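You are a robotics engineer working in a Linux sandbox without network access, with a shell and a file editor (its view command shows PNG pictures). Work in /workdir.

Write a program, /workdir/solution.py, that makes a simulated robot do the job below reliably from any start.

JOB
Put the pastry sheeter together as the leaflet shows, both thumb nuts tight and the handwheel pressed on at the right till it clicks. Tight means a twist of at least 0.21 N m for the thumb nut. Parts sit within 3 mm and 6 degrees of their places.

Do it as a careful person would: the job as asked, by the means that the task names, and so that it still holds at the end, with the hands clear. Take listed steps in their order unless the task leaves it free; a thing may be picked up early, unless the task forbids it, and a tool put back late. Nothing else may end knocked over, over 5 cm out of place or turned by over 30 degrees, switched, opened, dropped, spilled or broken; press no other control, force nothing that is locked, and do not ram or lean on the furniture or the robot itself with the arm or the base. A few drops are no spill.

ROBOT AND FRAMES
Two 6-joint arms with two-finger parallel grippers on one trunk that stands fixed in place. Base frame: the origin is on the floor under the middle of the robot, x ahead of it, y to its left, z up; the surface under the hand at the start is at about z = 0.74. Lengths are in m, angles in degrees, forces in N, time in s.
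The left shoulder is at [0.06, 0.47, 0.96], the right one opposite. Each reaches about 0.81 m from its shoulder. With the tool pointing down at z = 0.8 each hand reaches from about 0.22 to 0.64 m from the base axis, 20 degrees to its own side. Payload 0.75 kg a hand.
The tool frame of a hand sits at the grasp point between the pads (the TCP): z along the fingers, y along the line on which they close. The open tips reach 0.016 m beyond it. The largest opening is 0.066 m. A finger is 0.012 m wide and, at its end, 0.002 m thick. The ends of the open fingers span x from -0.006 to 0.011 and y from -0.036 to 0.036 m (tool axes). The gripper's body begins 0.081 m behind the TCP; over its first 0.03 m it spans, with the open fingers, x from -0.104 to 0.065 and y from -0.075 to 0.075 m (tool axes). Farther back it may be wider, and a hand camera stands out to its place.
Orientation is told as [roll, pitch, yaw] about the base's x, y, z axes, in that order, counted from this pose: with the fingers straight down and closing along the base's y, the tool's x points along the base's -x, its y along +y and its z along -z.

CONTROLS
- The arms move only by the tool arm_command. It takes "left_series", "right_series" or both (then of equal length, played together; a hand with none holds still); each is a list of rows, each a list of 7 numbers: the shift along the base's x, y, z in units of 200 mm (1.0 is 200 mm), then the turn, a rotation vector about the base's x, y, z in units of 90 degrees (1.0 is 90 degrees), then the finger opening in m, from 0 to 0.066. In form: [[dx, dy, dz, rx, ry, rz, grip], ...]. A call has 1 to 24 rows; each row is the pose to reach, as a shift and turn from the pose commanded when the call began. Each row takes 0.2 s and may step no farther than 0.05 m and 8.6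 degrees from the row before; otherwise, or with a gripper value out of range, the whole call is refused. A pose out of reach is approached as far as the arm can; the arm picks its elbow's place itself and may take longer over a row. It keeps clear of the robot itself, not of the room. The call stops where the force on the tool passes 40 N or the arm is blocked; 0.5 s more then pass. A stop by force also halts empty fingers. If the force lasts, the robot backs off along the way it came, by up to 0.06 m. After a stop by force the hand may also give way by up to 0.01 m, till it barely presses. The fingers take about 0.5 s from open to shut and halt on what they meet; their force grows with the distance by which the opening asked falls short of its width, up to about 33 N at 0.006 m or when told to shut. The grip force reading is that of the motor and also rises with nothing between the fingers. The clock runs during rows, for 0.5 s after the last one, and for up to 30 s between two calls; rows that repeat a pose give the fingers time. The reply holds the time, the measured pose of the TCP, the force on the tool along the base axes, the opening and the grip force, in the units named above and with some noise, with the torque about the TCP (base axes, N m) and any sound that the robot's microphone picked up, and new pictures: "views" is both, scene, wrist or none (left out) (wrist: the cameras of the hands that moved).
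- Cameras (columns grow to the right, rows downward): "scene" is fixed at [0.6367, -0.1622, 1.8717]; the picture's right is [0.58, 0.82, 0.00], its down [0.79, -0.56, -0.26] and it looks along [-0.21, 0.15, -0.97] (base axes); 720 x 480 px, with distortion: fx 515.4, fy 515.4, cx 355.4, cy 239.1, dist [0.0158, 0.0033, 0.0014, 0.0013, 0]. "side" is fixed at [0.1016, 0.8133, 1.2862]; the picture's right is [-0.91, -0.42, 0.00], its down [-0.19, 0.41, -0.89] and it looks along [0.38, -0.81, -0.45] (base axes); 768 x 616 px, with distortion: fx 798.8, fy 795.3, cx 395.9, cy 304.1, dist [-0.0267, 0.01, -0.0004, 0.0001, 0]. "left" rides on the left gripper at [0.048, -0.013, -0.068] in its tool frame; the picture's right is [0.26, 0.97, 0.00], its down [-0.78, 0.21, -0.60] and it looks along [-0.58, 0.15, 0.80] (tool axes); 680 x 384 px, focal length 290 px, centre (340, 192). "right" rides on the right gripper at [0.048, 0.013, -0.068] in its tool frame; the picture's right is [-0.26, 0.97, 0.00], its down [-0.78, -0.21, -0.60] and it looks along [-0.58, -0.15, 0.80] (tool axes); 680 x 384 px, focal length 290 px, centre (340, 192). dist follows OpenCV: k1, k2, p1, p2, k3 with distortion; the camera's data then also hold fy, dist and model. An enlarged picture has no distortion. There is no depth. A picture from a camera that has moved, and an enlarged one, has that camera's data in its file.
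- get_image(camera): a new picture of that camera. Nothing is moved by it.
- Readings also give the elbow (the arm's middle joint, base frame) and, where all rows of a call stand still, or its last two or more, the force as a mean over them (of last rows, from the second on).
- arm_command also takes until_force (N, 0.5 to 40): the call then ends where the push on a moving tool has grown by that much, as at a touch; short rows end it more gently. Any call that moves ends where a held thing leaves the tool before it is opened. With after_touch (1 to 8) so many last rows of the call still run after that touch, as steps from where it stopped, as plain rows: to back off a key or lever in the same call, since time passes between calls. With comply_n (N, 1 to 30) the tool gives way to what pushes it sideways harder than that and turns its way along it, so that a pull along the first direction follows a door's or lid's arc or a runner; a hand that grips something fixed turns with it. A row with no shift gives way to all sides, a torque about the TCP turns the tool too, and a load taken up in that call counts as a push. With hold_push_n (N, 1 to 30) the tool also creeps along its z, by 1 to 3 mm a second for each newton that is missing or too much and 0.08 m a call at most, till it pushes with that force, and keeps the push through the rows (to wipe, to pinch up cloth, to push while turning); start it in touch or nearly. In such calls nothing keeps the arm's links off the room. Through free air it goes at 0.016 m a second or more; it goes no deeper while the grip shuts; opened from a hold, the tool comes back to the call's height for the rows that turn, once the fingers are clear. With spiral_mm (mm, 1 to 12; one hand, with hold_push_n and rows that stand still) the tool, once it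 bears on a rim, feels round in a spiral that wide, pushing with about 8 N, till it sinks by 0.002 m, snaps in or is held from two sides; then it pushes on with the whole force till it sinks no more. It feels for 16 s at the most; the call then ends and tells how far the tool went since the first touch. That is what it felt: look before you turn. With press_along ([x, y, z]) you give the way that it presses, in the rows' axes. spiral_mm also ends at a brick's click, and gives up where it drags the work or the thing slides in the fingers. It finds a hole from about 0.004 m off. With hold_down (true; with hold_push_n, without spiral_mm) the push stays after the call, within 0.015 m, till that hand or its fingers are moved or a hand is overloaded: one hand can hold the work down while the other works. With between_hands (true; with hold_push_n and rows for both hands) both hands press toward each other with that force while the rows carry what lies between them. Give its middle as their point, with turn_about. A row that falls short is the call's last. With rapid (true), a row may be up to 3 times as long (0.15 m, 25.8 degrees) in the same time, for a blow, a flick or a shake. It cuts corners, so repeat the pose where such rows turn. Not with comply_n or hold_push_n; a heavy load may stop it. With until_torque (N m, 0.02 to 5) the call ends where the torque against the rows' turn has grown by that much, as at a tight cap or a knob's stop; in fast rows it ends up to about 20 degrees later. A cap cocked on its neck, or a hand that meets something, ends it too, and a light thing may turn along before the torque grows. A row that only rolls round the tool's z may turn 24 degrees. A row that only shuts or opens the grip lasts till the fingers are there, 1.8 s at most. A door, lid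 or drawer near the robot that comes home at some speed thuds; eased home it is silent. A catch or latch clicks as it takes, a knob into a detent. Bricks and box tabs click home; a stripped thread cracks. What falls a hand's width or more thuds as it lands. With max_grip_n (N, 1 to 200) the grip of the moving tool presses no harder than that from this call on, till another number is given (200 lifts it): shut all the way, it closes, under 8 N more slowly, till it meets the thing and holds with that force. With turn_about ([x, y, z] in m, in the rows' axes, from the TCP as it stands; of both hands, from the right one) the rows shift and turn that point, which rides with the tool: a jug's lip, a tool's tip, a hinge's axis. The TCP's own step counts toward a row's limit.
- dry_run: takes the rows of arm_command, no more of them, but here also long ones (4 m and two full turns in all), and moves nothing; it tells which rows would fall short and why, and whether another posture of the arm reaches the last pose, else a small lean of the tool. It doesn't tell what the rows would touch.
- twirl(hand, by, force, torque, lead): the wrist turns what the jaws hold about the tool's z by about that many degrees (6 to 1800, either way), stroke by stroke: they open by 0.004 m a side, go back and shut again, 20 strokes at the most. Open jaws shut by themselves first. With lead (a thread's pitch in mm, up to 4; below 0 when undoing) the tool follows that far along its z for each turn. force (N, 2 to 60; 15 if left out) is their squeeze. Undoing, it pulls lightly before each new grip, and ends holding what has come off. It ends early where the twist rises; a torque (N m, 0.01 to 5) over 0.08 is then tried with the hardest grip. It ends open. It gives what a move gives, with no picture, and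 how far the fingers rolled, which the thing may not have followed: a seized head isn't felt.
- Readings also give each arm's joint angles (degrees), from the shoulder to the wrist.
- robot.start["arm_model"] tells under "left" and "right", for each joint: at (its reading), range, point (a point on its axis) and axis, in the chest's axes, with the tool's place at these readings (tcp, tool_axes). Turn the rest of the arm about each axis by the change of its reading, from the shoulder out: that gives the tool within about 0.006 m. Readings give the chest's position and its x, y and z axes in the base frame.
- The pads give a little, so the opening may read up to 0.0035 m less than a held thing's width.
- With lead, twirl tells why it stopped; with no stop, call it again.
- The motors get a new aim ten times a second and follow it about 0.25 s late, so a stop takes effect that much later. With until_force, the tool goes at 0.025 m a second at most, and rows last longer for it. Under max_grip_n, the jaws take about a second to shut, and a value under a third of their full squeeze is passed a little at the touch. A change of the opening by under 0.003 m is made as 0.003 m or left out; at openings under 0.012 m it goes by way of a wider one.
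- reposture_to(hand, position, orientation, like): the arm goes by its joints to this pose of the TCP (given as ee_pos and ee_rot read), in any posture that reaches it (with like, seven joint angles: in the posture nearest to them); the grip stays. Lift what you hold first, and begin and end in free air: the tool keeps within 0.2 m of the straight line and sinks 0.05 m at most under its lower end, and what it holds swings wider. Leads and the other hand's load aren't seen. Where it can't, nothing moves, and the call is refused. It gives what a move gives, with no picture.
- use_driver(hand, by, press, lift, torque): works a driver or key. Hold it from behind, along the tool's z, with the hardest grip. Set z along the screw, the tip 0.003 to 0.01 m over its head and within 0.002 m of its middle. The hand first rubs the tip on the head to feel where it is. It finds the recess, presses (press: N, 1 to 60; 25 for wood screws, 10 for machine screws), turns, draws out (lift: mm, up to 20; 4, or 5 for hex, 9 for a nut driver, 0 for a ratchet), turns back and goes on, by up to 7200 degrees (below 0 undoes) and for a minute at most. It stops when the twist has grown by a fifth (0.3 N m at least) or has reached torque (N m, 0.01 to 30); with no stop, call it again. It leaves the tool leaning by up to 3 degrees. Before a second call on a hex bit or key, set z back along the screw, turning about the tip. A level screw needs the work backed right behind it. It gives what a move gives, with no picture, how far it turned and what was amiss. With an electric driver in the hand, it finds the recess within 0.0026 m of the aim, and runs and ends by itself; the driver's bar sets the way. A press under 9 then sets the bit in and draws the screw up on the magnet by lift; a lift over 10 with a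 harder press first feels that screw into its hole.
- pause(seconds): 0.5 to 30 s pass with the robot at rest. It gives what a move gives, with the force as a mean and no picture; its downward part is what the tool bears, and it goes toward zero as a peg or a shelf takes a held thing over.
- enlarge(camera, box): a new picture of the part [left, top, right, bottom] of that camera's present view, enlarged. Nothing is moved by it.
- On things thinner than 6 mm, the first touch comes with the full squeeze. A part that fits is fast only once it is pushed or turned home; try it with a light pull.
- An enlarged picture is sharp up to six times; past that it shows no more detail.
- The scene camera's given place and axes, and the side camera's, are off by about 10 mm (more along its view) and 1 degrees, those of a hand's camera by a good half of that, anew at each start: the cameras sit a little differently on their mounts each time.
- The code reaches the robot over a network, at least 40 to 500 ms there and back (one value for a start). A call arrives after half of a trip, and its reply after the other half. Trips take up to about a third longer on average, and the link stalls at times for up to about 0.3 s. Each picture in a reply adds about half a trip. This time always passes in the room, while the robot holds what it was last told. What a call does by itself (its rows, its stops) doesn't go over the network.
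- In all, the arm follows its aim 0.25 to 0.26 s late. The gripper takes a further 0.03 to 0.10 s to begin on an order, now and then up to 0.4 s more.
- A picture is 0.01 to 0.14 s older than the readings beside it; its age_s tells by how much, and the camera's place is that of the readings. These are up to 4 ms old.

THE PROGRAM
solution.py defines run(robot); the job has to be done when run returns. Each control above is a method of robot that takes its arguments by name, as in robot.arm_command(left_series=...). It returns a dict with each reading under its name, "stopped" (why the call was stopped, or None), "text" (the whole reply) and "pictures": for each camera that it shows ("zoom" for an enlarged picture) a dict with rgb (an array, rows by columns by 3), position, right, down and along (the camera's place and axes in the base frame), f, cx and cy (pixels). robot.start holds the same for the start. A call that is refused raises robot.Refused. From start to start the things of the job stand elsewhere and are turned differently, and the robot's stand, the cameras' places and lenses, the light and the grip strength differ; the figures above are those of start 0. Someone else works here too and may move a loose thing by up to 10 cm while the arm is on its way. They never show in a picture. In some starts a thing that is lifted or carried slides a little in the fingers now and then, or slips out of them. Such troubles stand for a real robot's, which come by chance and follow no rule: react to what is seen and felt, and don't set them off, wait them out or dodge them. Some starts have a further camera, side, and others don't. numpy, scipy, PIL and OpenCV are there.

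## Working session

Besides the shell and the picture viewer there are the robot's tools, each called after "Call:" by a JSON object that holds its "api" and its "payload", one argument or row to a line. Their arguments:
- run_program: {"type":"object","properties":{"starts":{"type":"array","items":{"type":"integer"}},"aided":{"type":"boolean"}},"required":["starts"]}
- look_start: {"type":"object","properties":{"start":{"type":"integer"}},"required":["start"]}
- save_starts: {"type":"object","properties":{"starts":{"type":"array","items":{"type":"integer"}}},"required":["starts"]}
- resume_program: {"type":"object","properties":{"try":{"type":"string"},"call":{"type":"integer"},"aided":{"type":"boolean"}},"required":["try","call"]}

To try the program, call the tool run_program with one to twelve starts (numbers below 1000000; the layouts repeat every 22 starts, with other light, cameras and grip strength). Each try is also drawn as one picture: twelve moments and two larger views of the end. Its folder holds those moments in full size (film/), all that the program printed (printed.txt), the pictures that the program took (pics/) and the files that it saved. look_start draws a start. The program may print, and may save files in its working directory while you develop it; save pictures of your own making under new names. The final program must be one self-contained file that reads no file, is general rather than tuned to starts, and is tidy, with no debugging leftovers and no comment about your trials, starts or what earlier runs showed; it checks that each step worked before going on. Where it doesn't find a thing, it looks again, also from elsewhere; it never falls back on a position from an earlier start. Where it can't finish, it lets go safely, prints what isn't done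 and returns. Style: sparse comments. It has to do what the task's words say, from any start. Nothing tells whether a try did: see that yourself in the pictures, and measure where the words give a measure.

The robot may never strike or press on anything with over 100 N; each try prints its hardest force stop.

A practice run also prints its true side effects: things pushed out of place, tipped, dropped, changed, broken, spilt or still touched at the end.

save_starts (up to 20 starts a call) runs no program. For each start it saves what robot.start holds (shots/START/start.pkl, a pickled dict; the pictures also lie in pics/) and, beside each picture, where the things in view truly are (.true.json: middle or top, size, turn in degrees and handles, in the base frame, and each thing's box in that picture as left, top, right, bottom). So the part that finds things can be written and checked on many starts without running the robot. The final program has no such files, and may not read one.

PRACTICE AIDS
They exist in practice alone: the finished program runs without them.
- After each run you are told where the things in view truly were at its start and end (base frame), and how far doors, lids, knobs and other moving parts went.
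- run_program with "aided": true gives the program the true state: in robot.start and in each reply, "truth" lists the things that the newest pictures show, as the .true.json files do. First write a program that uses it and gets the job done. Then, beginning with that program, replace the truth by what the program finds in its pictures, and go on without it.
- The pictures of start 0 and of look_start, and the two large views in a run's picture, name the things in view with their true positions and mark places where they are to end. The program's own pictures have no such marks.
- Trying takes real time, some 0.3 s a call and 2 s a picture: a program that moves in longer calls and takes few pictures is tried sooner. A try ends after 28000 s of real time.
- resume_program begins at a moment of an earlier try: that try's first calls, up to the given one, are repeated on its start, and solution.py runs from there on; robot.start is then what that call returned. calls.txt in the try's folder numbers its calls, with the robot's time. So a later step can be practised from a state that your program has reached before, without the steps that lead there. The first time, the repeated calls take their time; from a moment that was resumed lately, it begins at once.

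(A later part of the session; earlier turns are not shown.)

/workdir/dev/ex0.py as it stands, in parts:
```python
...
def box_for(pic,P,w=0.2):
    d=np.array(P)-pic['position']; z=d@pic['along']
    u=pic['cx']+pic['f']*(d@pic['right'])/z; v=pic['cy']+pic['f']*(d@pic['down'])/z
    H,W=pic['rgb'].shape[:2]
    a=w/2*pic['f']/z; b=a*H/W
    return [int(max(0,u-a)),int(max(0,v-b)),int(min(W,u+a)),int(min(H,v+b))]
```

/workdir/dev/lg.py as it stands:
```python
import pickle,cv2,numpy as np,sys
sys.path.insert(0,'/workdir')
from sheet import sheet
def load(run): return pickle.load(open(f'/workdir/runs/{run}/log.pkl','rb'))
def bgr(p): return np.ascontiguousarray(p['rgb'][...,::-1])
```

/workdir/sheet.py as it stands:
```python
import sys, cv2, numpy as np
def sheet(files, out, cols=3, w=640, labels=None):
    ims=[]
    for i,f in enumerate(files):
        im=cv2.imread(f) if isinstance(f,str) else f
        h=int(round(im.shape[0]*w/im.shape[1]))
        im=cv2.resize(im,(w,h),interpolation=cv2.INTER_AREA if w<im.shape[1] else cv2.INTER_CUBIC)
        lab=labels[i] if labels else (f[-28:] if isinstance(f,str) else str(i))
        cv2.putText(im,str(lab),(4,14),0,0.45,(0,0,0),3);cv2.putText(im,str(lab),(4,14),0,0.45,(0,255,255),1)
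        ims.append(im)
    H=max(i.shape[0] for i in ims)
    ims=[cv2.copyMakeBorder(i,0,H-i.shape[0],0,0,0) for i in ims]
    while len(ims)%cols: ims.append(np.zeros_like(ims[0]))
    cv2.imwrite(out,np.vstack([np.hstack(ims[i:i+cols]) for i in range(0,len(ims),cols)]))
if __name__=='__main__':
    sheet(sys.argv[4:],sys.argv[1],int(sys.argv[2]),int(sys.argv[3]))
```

View /workdir/v/a.png

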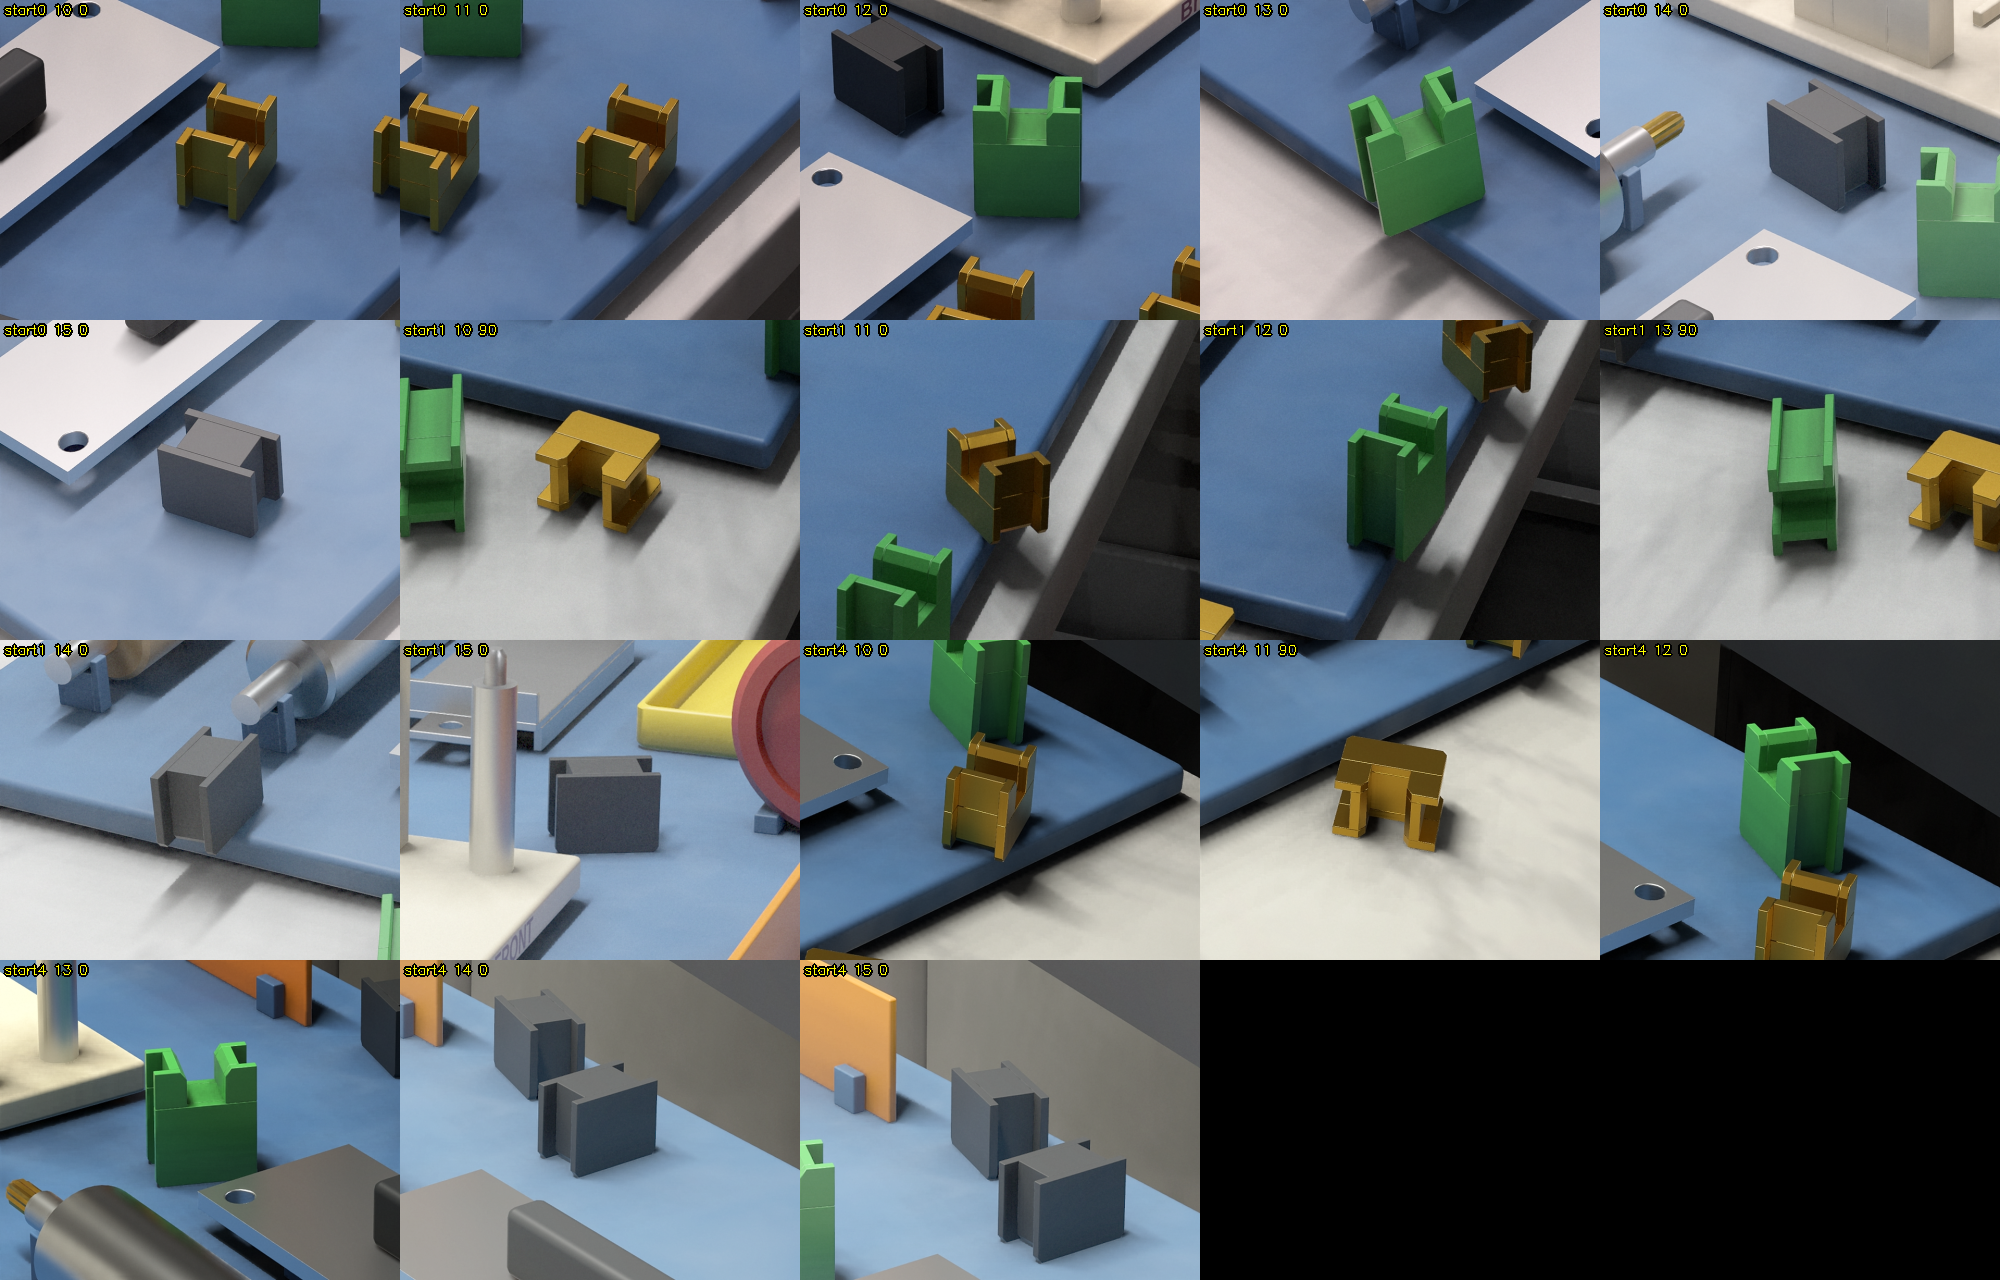

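```bash
cd /workdir; python3 - <<'E'
import sys; sys.path.insert(0,'dev')
from lg import *
ims=[];lab=[]
for r,ks in (('006_start0',(6,18,23,24)),('006_start1',(5,6,23)),('006_start12',(6,18,19,22,24))):
    L=load(r)['log']
    for i in ks:
        e=L[i]; ims.append(bgr(e['pic'])); lab.append(f"{r[4:]} {i} {e['tag']}")
sheet(ims,'v/a.png',3,660,lab)
E
```

```text
(no output)
```

View /workdir/v/a.png

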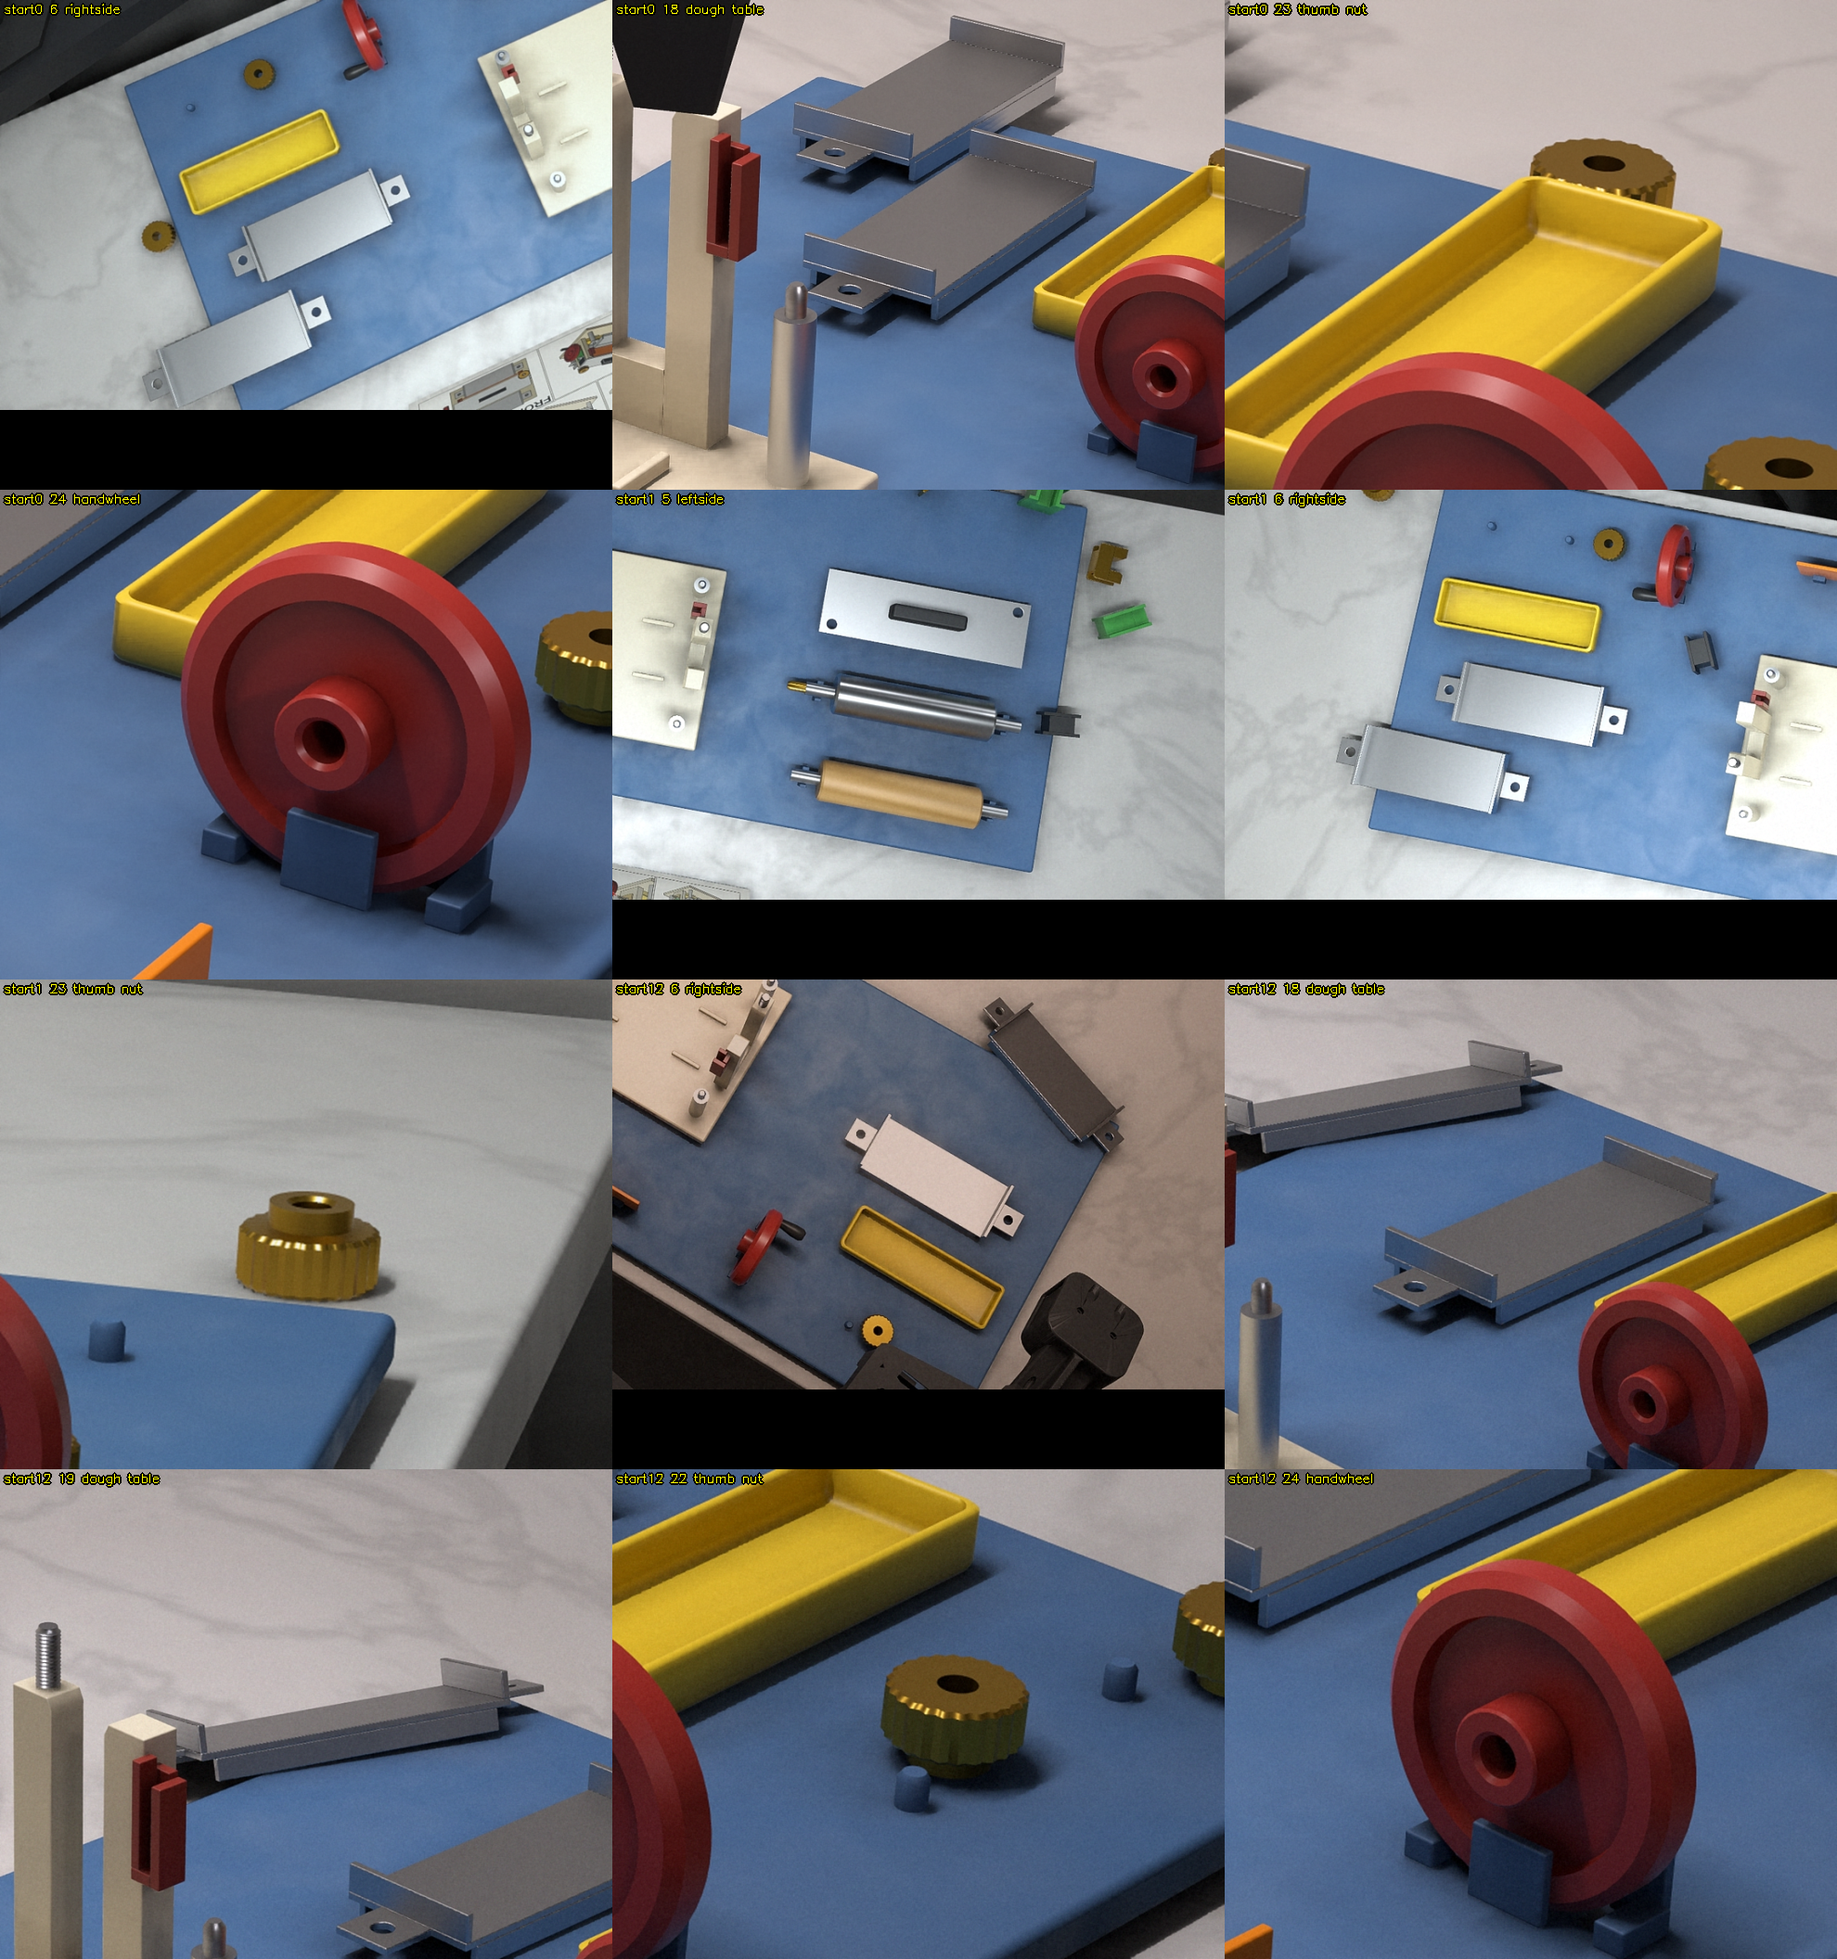

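```bash
mkdir -p /workdir/src; cd /workdir; cat > src/00_math.py <<'E'
"""Assembles the pastry sheeter.

Every part has a small CAD model whose edges are fitted to the pictures. The world
frame sits on the mat under the middle of the sheeter: x away from the robot, y to
the left, z up. Lengths are in metres, but shapes are drawn in millimetres.
"""
import itertools

import cv2
import numpy as np
from scipy.optimize import least_squares
from scipy.spatial import ConvexHull
from scipy.spatial.transform import Rotation

MM = 1e-3
DEG = np.pi / 180
X, Y, Z = np.eye(3)
norm = np.linalg.norm


def unit(v):
    v = np.asarray(v, float)
    return v / np.maximum(norm(v, axis=-1, keepdims=True), 1e-12)


def turn(vector):
    return cv2.Rodrigues(np.asarray(vector, float))[0]


def turn_vector(R):
    return Rotation.from_matrix(R).as_rotvec()


def pose(p=(0, 0, 0), R=None):
    T = np.eye(4)
    T[:3, 3] = p
    if R is not None:
        T[:3, :3] = R
    return T


def inv(T):
    return pose(-T[:3, :3].T @ T[:3, 3], T[:3, :3].T)


def apply(T, points):
    return np.asarray(points) @ T[:3, :3].T + T[:3, 3]


def moved(T, step, about=None):
    """T shifted by step[:3] and turned by step[3:], both in the outer frame's axes."""
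    about = T[:3, 3] if about is None else about
    R = turn(step[3:]) if len(step) > 3 else np.eye(3)
    return pose(about + R @ (T[:3, 3] - about) + step[:3], R @ T[:3, :3])


def offset(T, origin):
    """The step that takes origin to T."""
    return np.r_[T[:3, 3] - origin[:3, 3], turn_vector(T[:3, :3] @ origin[:3, :3].T)]


def blend(A, B, share):
    return moved(A, offset(B, A) * share)


def across(axis):
    a = unit(np.cross(axis, X if abs(axis[0]) < 0.7 else Y))
    return a, np.cross(axis, a)


def swing(a, b):
    """The shortest turn that takes direction a to direction b."""
    axis = np.cross(a, b)
    angle = np.arctan2(norm(axis), a @ b)
    return turn((unit(axis) if norm(axis) > 1e-9 else across(unit(a))[0]) * angle)


def stiffness(shift, angle, axes=None):
    """Information matrix of a pose known to these spreads along the given axes."""
    spread = np.r_[np.broadcast_to(shift, 3), np.broadcast_to(angle, 3)]
    B = np.kron(np.eye(2), np.eye(3) if axes is None else axes)
    return B @ np.diag(spread ** -2.0) @ B.T


E
cat > src/10_shape.py <<'E'
# ---------------------------------------------------------------- shapes

class Shape:
    """A union of convex solids, with points sampled on its visible edges."""

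    def __init__(self, spacing=0.7):
        self.spacing = spacing * MM
        self.planes, self.corners, self.samples = [], [], []

    def solid(self, points):
        points = np.asarray(points, float) * MM
        hull = ConvexHull(points)
        planes = hull.equations
        _, first = np.unique(np.round(planes, 4) + 0.0, axis=0, return_index=True)
        self.planes.append(planes[first])
        self.corners.append(points[hull.vertices])
        return hull

    def _sample(self, P, tangent, n1, n2, radius, kind):
        n = len(P)
        columns = [P] + [np.broadcast_to(v, (n, 3)) for v in (tangent, n1, n2)]
        self.samples.append(np.column_stack(columns + [np.full(n, radius), np.full(n, kind)]))

    def _along(self, a, b, trim=0.0):
        length = norm(b - a) - 2 * trim
        n = max(1, round(length / self.spacing))
        return a + np.outer(trim + (np.arange(n) + 0.5) / n * length, unit(b - a))

    def hull(self, points, bevel=0.0):
        hull = self.solid(points)
        normals = hull.equations[:, :3]
        for i, (face, others) in enumerate(zip(hull.simplices, hull.neighbors)):
            for k, j in enumerate(others):
                if j > i and normals[i] @ normals[j] < 0.97:
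                    a, b = hull.points[np.delete(face, k)]
                    if norm(b - a) > (2 * bevel + 0.5) * MM:
                        self._sample(self._along(a, b, bevel * MM), unit(b - a),
                                     normals[i], normals[j], bevel * MM, 0)
        return self

    def box(self, x, y, z, bevel=0.0):
        return self.hull(list(itertools.product(x, y, z)), bevel)

    def prism(self, axis, ends, outline):
        return self.hull([np.insert(np.array(p, float), axis, e) for p in outline for e in ends])

    def ring(self, centre, axis, radius):
        a, b = across(axis)
        t = np.linspace(0, 2 * np.pi, max(12, round(2 * np.pi * radius * MM / self.spacing)), False)
        out = np.outer(np.cos(t), a) + np.outer(np.sin(t), b)
        self._sample((np.asarray(centre) + radius * out) * MM, np.cross(axis, out), axis, axis, 0, 1)
        return self

    def lathe(self, origin, axis, profile, rings=None, barrel=True):
        """A convex turned solid; profile lists (height, radius), rings its sharp corners."""
        a, b = across(axis)
        t = np.arange(12) * np.pi / 6
        out = np.outer(np.cos(t), a) + np.outer(np.sin(t), b)
        centres = [np.asarray(origin) + h * axis for h, _ in profile]
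        self.solid(np.vstack([c + r * out for c, (_, r) in zip(centres, profile)]))
        for i in range(len(profile)) if rings is None else rings:
            self.ring(centres[i], axis, profile[i][1])
        for i in range(len(profile) - 1):
            if barrel and profile[i][1] == profile[i + 1][1]:
                self._sample(self._along(centres[i] * MM, centres[i + 1] * MM), axis, a, b,
                             profile[i][1] * MM, 2)
        return self

    def done(self):
        most = max(len(p) for p in self.planes)
        self.faces = np.array([np.vstack([p] + [p[:1]] * (most - len(p))) for p in self.planes])
        self.low = np.array([c.min(0) for c in self.corners])
        self.high = np.array([c.max(0) for c in self.corners])
        self.vertices = np.vstack(self.corners)
        self.centre = (self.low.min(0) + self.high.max(0)) / 2
        self.radius = norm(self.vertices - self.centre, axis=1).max()
        self.edges = np.zeros((0, 14))
        if self.samples:
            edges = np.vstack(self.samples)
            self.edges = edges[(edges[:, 13] > 0) | self._creased(edges)]
        self.rank = np.arange(len(self.edges)) * 0.618034 % 1
        return self

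    def _creased(self, edges):
        """False for seams, where solids meet flush, and for buried edges."""
        P, a = edges[:, :3], edges[:, 6:9]
        b = np.cross(edges[:, 3:6], a)
        inside = sum(self.distance(P + 0.15 * MM * (np.cos(t) * a + np.sin(t) * b)) < 0
                     for t in (np.arange(16) + 0.5) * np.pi / 8)
        return (inside != 8) & (inside < 15)

    def distance(self, P):
        """Signed distance of points from the shape, a little short near its corners."""
        best = np.full(len(P), 1.0)
        for planes in self.planes:
            best = np.minimum(best, (P @ planes[:, :3].T + planes[:, 3]).max(1))
        return best

    def hides(self, eye, P, margin):
        """Which points the shape, grown by margin, covers as seen from eye."""
        hidden = np.zeros(len(P), bool)
        rays = P - eye
        length = norm(rays, axis=1)
        centres, radii = (self.low + self.high) / 2 - eye, norm(self.high - self.low, axis=1) / 2
        ahead = (rays / length[:, None]) @ centres.T
        miss = (centres ** 2).sum(1) - ahead ** 2
        point, solid = np.nonzero((miss < (radii + 2 * abs(margin)) ** 2)
                                  & (ahead - radii < length[:, None]))
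        if len(point):
            faces = self.faces[solid]
            slope = np.einsum('nkj,nj->nk', faces[..., :3], rays[point])
            slope[np.abs(slope) < 1e-12] = 1e-12
            t = -(faces[..., :3] @ eye + faces[..., 3] - margin) / slope
            enter = np.where(slope < 0, t, 0).max(1)
            leave = np.where(slope > 0, t, 1).min(1)
            hidden[point[(enter < leave) & (enter < 1 - 2.5 * max(margin, 0) / length[point])]] = True
        return hidden

    def outline(self, eye, share=1.0):
        """Edge points as they appear from eye: place, direction, and a point to test for cover."""
        e = self.edges[self.rank < share] if share < 1 else self.edges
        sharp = e[e[:, 13] == 0]
        P, t, n1, n2, r = sharp[:, :3], sharp[:, 3:6], sharp[:, 6:9], sharp[:, 9:12], sharp[:, 12:13]
        sight = unit(eye - P)
        f1, f2 = (n1 * sight).sum(1), (n2 * sight).sum(1)
        ridge = (n1 + n2) / (1 + (n1 * n2).sum(1))[:, None]
        side = unit(np.cross(t, sight))
        side *= np.sign((side * ridge).sum(1))[:, None]
        seen = P + r * (np.where((f1 * f2 < 0)[:, None], side, unit(ridge)) - ridge)
        front = np.maximum(f1, f2) > 0
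        rings, barrels = e[e[:, 13] == 1], e[e[:, 13] == 2]
        side = unit(np.cross(barrels[:, 3:6], eye - barrels[:, :3])) * barrels[:, 12:13]
        rest = [rings[:, :3], barrels[:, :3] + side, barrels[:, :3] - side]
        return (np.vstack([seen[front]] + rest),
                np.vstack([t[front], rings[:, 3:6], barrels[:, 3:6], barrels[:, 3:6]]),
                np.vstack([P[front]] + rest))


class Body:
    def __init__(self, shape, T, name='', margin=0.7 * MM):
        self.shape, self.T, self.name, self.margin = shape, T, name, margin

    @property
    def centre(self):
        return apply(self.T, self.shape.centre)

    def hides(self, eye, P, margin=None):
        back = inv(self.T)
        return self.shape.hides(apply(back, eye), apply(back, P), self.margin if margin is None else margin)

    def distance(self, P):
        return self.shape.distance(apply(inv(self.T), P))


E
cat > src/20_vision.py <<'E'
# ---------------------------------------------------------------- pictures and edge fitting

class View:
    """One picture as a pinhole image."""

    def __init__(self, picture):
        self.rgb, self.f = picture['rgb'], float(picture['f'])
        self.c = np.array([picture['cx'], picture['cy']], float)
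        self.size = np.array(self.rgb.shape[1::-1])
        if picture.get('dist') is not None:
            lens = np.array([[self.f, 0, self.c[0]], [0, picture['fy'], self.c[1]], [0, 0, 1]])
            ideal = np.array([[self.f, 0, self.c[0]], [0, self.f, self.c[1]], [0, 0, 1]])
            self.rgb = cv2.undistort(self.rgb, lens, np.asarray(picture['dist'], float), None, ideal)
        self.c -= 0.5
        self._levels = []

    def level(self, k):
        if not self._levels:
            lifted = (self.rgb.astype(np.float32) + 12) ** 0.55 * 12
            self._levels = [cv2.GaussianBlur(lifted, (0, 0), 0.7)]
        while len(self._levels) <= k:
            self._levels.append(cv2.pyrDown(self._levels[-1]))
        return self._levels[k]

    def project(self, C):
        return C[..., :2] / np.maximum(C[..., 2:], 1e-4) * self.f + self.c

    def rays(self, uv):
        uv = np.asarray(uv, float)
        return np.concatenate([(uv - self.c) / self.f, np.ones(uv.shape[:-1] + (1,))], -1)

    def contains(self, uv, border=3):
        return ((uv > border) & (uv < self.size - 1 - border)).all(-1)

    def edges_near(self, uv, normal, reach):
        """The strongest edges across each point: offsets in pixels and weights from 0 to 1."""
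        k = int(np.clip(np.ceil(np.log2(max(np.median(reach), 1) / 9)), 0, 4))
        scale = 2.0 ** k
        half = int(np.clip(np.ceil(reach.max() / scale), 3, 16)) + 2
        out = np.arange(-half, half + 1)
        tangent = normal[:, ::-1] * [-1, 1]
        at = (uv[:, None, None] / scale + out[None, :, None, None] * normal[:, None, None]
              + np.array([-2.6, -1.3, 0, 1.3, 2.6])[None, None, :, None] * tangent[:, None, None])
        patch = cv2.remap(self.level(k), at.reshape(len(uv), -1, 2).astype(np.float32), None,
                          cv2.INTER_LINEAR, borderMode=cv2.BORDER_REPLICATE).reshape(len(uv), -1, 5, 3)
        middle = patch.mean(2)
        cross = ((middle[:, 2:] - middle[:, :-2]) ** 2).sum(2) / 4
        lengthwise = ((patch[:, 1:-1, 3:].sum(2) - patch[:, 1:-1, :2].sum(2)) ** 2).sum(2) / 61
        s = np.sqrt(cross)
        a, b, c = s[:, :-2], s[:, 1:-1], s[:, 2:]
        power = np.maximum(cross - 4 * lengthwise - 1.0, 0)[:, 1:-1]
        place = (out[2:-2] + 0.5 * (a - c) / np.minimum(a - 2 * b + c, -1e-6)) * scale
        weight = np.where((b > a) & (b >= c) & (np.abs(place) <= reach[:, None] + scale),
                          power / (power + 9) * (1 + 0.25 * np.log1p(power / 100)) / 1.5, 0)
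        best = np.argsort(-weight, 1)[:, :4]
        return np.take_along_axis(np.clip(place, -1e3, 1e3), best, 1), np.take_along_axis(weight, best, 1)


class Shot:
    """Pictures taken from one camera pose T, with whatever rides along with the camera."""

    def __init__(self, T, views=(), riders=()):
        self.T, self.views, self.riders = T, list(views), list(riders)

    def covers(self):
        return [Body(b.shape, self.T @ b.T, b.name, b.margin) for b in self.riders]

    def visible(self, view, body, others, gap=6.0):
        """Points on the body's edges that this view shows, about gap pixels apart."""
        eye, back = self.T[:3, 3], inv(self.T)
        local = apply(inv(body.T), eye)
        near = max(norm(local - body.shape.centre) - 0.6 * body.shape.radius, 0.06)
        P, t, probe = body.shape.outline(local, body.shape.spacing * view.f / near / gap)
        C = apply(back @ body.T, P)
        uv = view.project(C)
        keep = (C[:, 2] > 0.02) & view.contains(uv)
        for other in self.views:
            if other.f > 1.4 * view.f:
                keep &= ~other.contains(other.project(C), 12)
        t = t @ body.T[:3, :3].T
        P = apply(body.T, P)
        keep &= np.abs((unit(P - eye) * t).sum(1)) < 0.97
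        P, t, probe = P[keep], t[keep], probe[keep]
        keep = ~body.shape.hides(local, probe, -0.06 * MM)
        P, t = P[keep], t[keep]
        for other in list(others) + self.covers():
            if other is not body and len(P):
                keep = ~other.hides(eye, P)
                P, t = P[keep], t[keep]
        return P, t


class Matches:
    """Model points of one view and body with the image edges found beside them."""

    def __init__(self, shot, view, body, P, t, reach):
        self.shot, self.view, self.body = shot, view, body
        self.local = apply(inv(body.T), P)
        back = inv(shot.T)
        C = apply(back, P)
        self.uv = view.project(C)
        tangent = unit(view.project(apply(back, P + 1e-4 * t)) - self.uv)
        self.normal = tangent[:, ::-1] * [1, -1]
        self.pixel = C[:, 2] / view.f
        self.reach = np.maximum(reach / self.pixel, 2.5)
        self.found, self.weight = view.edges_near(self.uv, self.normal, self.reach)

    def residuals(self):
        """World points, offsets to the found edges, and pixels per metre of point motion."""
        P = apply(self.body.T, self.local)
        C = apply(inv(self.shot.T), P)
        shift = ((self.view.project(C) - self.uv) * self.normal).sum(1)
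        g = np.column_stack([self.normal, -(self.normal * C[:, :2]).sum(1) / C[:, 2]])
        return P, self.found - shift[:, None], g @ self.shot.T[:3, :3].T * (self.view.f / C[:, 2:])

    def support(self, slack=0.2 * MM):
        _, r, _ = self.residuals()
        spread = np.hypot(0.9, slack / self.pixel)[:, None]
        return (np.minimum(self.weight * 1.7, 1) * np.exp(-0.5 * (r / spread) ** 2)).max(1)


def match(shots, bodies, others, reach, gap=6.0):
    found = []
    for shot in shots:
        for view in shot.views:
            for body in bodies:
                P, t = shot.visible(view, body, others, gap)
                if len(P):
                    found.append(Matches(shot, view, body, P, t, reach))
    return found


class Fit:
    """Quality of a pose: the share of edge points confirmed, their number and the pose's information."""

    def __init__(self, T, matches, information):
        support = np.concatenate([m.support() for m in matches] + [np.zeros(0)])
        self.T, self.count, self.information = T, len(support), information
        self.score = support.sum() / (len(support) + 10)

    def spread(self, point):
        """Largest standard error of the place of a point that moves with the pose."""
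        arm = point - self.T[:3, 3]
        J = np.hstack([np.eye(3), np.cross(np.eye(3), arm).T])
        return np.sqrt(np.linalg.eigvalsh(J @ np.linalg.solve(self.information, J.T))[-1])


def fit(free, shots, bodies, others, reach, prior, centre=None, gap=6.0):
    """Moves free, a shot or a body, until the bodies' edges lie on those in the pictures.

    reach is how far off they may be at first; prior ties the pose to centre."""
    centre = free.T.copy() if centre is None else centre
    sign = -1 if isinstance(free, Shot) else 1
    reaches = [reach]
    while reaches[-1] > 0.7 * MM:
        reaches.append(max(reaches[-1] / 2.2, 0.6 * MM))
    matches, H = [], prior
    for reach in reaches:
        matches = match(shots, bodies, others, reach, gap if reach < 2 * MM else 1.6 * gap)
        for tight in (0.55, 0.45, 0.35, 0.3, 0.25):
            H, b = prior.copy(), prior @ offset(centre, free.T)
            for m in matches:
                P, r, g = m.residuals()
                spread = np.maximum(m.reach * tight, 0.8)[:, None]
                w = m.weight * np.exp(-0.5 * (r / spread) ** 2)
                w /= w.sum(1, keepdims=True) + 0.12
                w /= 2 + (0.25 * MM / m.pixel[:, None]) ** 2 + 0.3 * spread ** 2
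                J = sign * np.hstack([g, np.cross(P - free.T[:3, 3], g)])
                H += J.T @ (J * w.sum(1)[:, None])
                b += J.T @ (w * r).sum(1)
            free.T = moved(free.T, 1.2 * np.linalg.solve(H, b))
    return Fit(free.T.copy(), matches, H)


def camera_pose(picture):
    axes = np.column_stack([picture[k] for k in ('right', 'down', 'along')])
    u, _, vt = np.linalg.svd(axes)
    return pose(picture['position'], u @ vt)


E
cat > dev/core.py <<'E'
import glob,sys,pickle,time,json
sys.path.insert(0,'/workdir'); sys.path.insert(0,'/workdir/dev')
for _f in sorted(glob.glob('/workdir/src/*.py')):
    exec(compile(open(_f).read(),_f,'exec'))
from sheet import sheet
np.set_printoptions(suppress=True,precision=2,linewidth=170)
def load(run,name='log.pkl'): return pickle.load(open(f'/workdir/runs/{run}/{name}','rb'))
def draw(shot,view,bodies,others=(),up=1,gap=3,gamma=0.8,crop=None,reach=0.6*MM):
    im=(255*(view.rgb[...,::-1]/255.)**gamma).astype(np.uint8)
    im=cv2.resize(im,None,fx=up,fy=up,interpolation=cv2.INTER_CUBIC)
    one=Shot(shot.T,[view],shot.riders); allp=[]
    for b in bodies:
        P,t=one.visible(view,b,others,gap)
        if not len(P): continue
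        m=Matches(one,view,b,P,t,reach); s=m.support(); allp.append(m.uv)
        for (u,v),q in zip((m.uv+0.5)*up-0.5,s):
            cv2.circle(im,(int(round(u*16)),int(round(v*16))),int(8*up**.5),(0,255,0) if q>0.4 else (255,0,255),-1,cv2.LINE_AA,4)
    if crop is not None and allp:
        p=np.vstack(allp)*up; lo=np.maximum(p.min(0)-crop,0).astype(int); hi=(p.max(0)+crop).astype(int)
        im=im[lo[1]:hi[1],lo[0]:hi[0]]
    return im
E
cat > dev/pnp0.py <<'E'
from core import *
# hand-picked points for a first frame model
names='bx by bz px py pz sx sy sz uo ui ut hz fz r0 r1 rx'.split()
x0=np.array([84,96,10,65,80,75,21,86,152,30,12,130,94,30,30,58,25.])
def pts(v):
    d=dict(zip(names,v)); globals().update({'_'+k:x for k,x in d.items()})
    P={}
    for n,sx in(('F',-1),('B',1)):
        for m,sy in(('L',1),('R',-1)):
            P['base'+n+m]=(sx*_bx,sy*_by,_bz);P['foot'+n+m]=(sx*_bx,sy*_by,0);P['pin'+n+m]=(sx*_px,sy*_py,_pz);P['stud'+n+m]=(sx*_sx,sy*_sy,_sz)
            P['ri'+n+m]=(sx*_rx,sy*_r0,_bz+4);P['ro'+n+m]=(sx*_rx,sy*_r1,_bz+4)
            P['ob'+n+m]=(sx*_uo,sy*_hz,_bz);P['ot'+n+m]=(sx*_uo,sy*_hz,_ut);P['ib'+n+m]=(sx*_ui,sy*_hz,_bz);P['fl'+n+m]=(sx*_ui,sy*_hz,_fz)
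    return P
obs=[('006_start1',4,(1320,0),dict(baseFR=(1474,32),baseFL=(1860,102),baseBL=(1800,434),baseBR=(1408,361),pinFR=(1489,68),pinFL=(1814,127),pinBL=(1767,386),pinBR=(1437,325),studFL=(1819,206),studBR=(1419,229),roFR=(1526,160),riFR=(1584,169),riFL=(1703,191),roFL=(1761,201),riBL=(1685,293),roBL=(1743,303),roBR=(1507,260),riBR=(1565,269))),
('006_start1',1,(660,0),dict(baseBL=(731,405),baseFL=(1068,457),baseFR=(1194,319),baseBR=(903,282),footFL=(1068,480),pinBL=(788,254),pinFL=(1036,286),pinFR=(1145,195),pinBR=(920,170),studFL=(944,131),studBR=(998,47),otBL=(836,168),obBL=(842,415),ibBL=(877,420),ibFL=(924,426),obFL=(964,432),otFL=(959,180),flBL=(876,371))),
('006_start12',1,(660,528),dict(baseBL=(735,881),baseFL=(944,1018),baseFR=(1251,875),footFL=(944,1041),pinBL=(786,756),pinFL=(945,848),pinFR=(1193,745),pinBR=(1030,666),studFL=(870,684),studBR=(1090,563))),
('006_start4',1,(0,528),dict(baseBR=(87,862),baseBL=(244,1008),footBL=(245,1029),baseFR=(385,797),pinBR=(133,731),pinBL=(262,824),pinFL=(507,769),studFL=(432,647),studBR=(196,582))),
('006_start0',4,(0,0),dict(baseFR=(77,194),baseFL=(429,40),baseBL=(570,331),pinFR=(123,189),pinFL=(415,59),pinBL=(528,287),pinBR=(229,426),studFL=(477,89),studBR=(173,331))),
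('006_start12',4,(1320,528),dict(baseFL=(1445,790),baseBR=(1951,711),pinFL=(1498,731),pinFR=(1780,896),pinBR=(1914,681),studFL=(1527,600),studBR=(1902,712)))]
runs=sorted({o[0] for o in obs}); D={r:load(r) for r in runs}
def res(x):
    P=pts(x[:len(names)]); k=len(names); W={}
    for r in runs: W[r]=pose([x[k],x[k+1],0.755],turn(Z*x[k+2])); k+=3
    out=[]
    for r,i,off,o in obs:
        p=D[r]['log'][i]['pic']; V=View(p) if 'V' not in p else p['V']; p['V']=V
        T=moved(camera_pose(p),x[k:k+6]); out+=list(x[k:k+3]/0.008)+list(x[k+3:k+6]/0.012); k+=6
        for n,uv in o.items():
            out+=list(V.project(apply(inv(T)@W[r],np.array(P[n])*MM))-(np.array(uv)-off)*V.size[0]/660)
    return np.array(out)
x=list(x0)
for r in runs:
    T=D[r]['truth']; g=[t for t in T if t['name']=='finger guard'][0]; a=(g['yaw']+90)*DEG
    x+=[g['centre'][0]+.16*np.cos(a),g['centre'][1]+.16*np.sin(a),a]
x+=[0]*6*len(obs)
s=least_squares(res,x,loss='soft_l1',x_scale='jac'); print(dict(zip(names,s.x.round(1))), np.abs(s.fun).mean(),np.abs(s.fun).max())
k=len(names); W={}
for r in runs:
    W[r]=pose([s.x[k],s.x[k+1],0.755],turn(Z*s.x[k+2])); k+=3
    for t in D[r]['truth']:
        if t['name'] in('finger guard','steel roller','handwheel'): print(r,t['name'],apply(inv(W[r]),t['centre'])*1000)
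C={}
for r,i,off,o in obs:
    C[r,i]=inv(W[r])@moved(camera_pose(D[r]['log'][i]['pic']),s.x[k:k+6]); print(s.x[k:k+3]*1000,s.x[k+3:k+6]/DEG); k+=6
pickle.dump((W,C),open('/workdir/dev/pnp0.pkl','wb'))
E
cd dev; python3 pnp0.py
```

```text
{'bx': np.float64(84.6), 'by': np.float64(99.3), 'bz': np.float64(11.8), 'px': np.float64(62.1), 'py': np.float64(78.2), 'pz': np.float64(83.8), 'sx': np.float64(21.0), 'sy': np.float64(85.3), 'sz': np.float64(153.1), 'uo': np.float64(30.3), 'ui': np.float64(12.3), 'ut': np.float64(132.2), 'hz': np.float64(90.5), 'fz': np.float64(36.4), 'r0': np.float64(30.5), 'r1': np.float64(59.9), 'rx': np.float64(25.7)} 0.6485048761740194 4.431525768181245
006_start0 steel roller [ 17.88 293.71  22.  ]
006_start0 finger guard [-166.12   15.2    22.  ]
006_start0 handwheel [-146.31 -183.54   38.  ]
006_start1 steel roller [  4.92 287.64  22.  ]
006_start1 finger guard [-175.62    6.99   22.  ]
006_start1 handwheel [-154.   -191.06   38.  ]
006_start12 steel roller [ -3.03 280.72  22.  ]
006_start12 finger guard [-182.19   -0.91   22.  ]
006_start12 handwheel [-161.1  -198.97   38.  ]
006_start4 steel roller [ 16.61 286.27  22.  ]
006_start4 finger guard [-161.41    3.25   22.  ]
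006_start4 handwheel [-137.7  -194.96   38.  ]
[ 1.53 -2.8  -9.9 ] [ 0.28 -0.59 -0.37]
[-1.53  2.8   0.93] [-0.17  0.31  0.34]
[ 8.    2.55 -0.35] [ 0.1  -0.09  0.48]
[-0.    0.   -3.33] [0.13 0.66 0.  ]
[ 0.    0.   11.23] [-0.37  0.12  0.  ]
[-8.   -2.55 -0.62] [ 0.78 -0.06  0.3 ]
```

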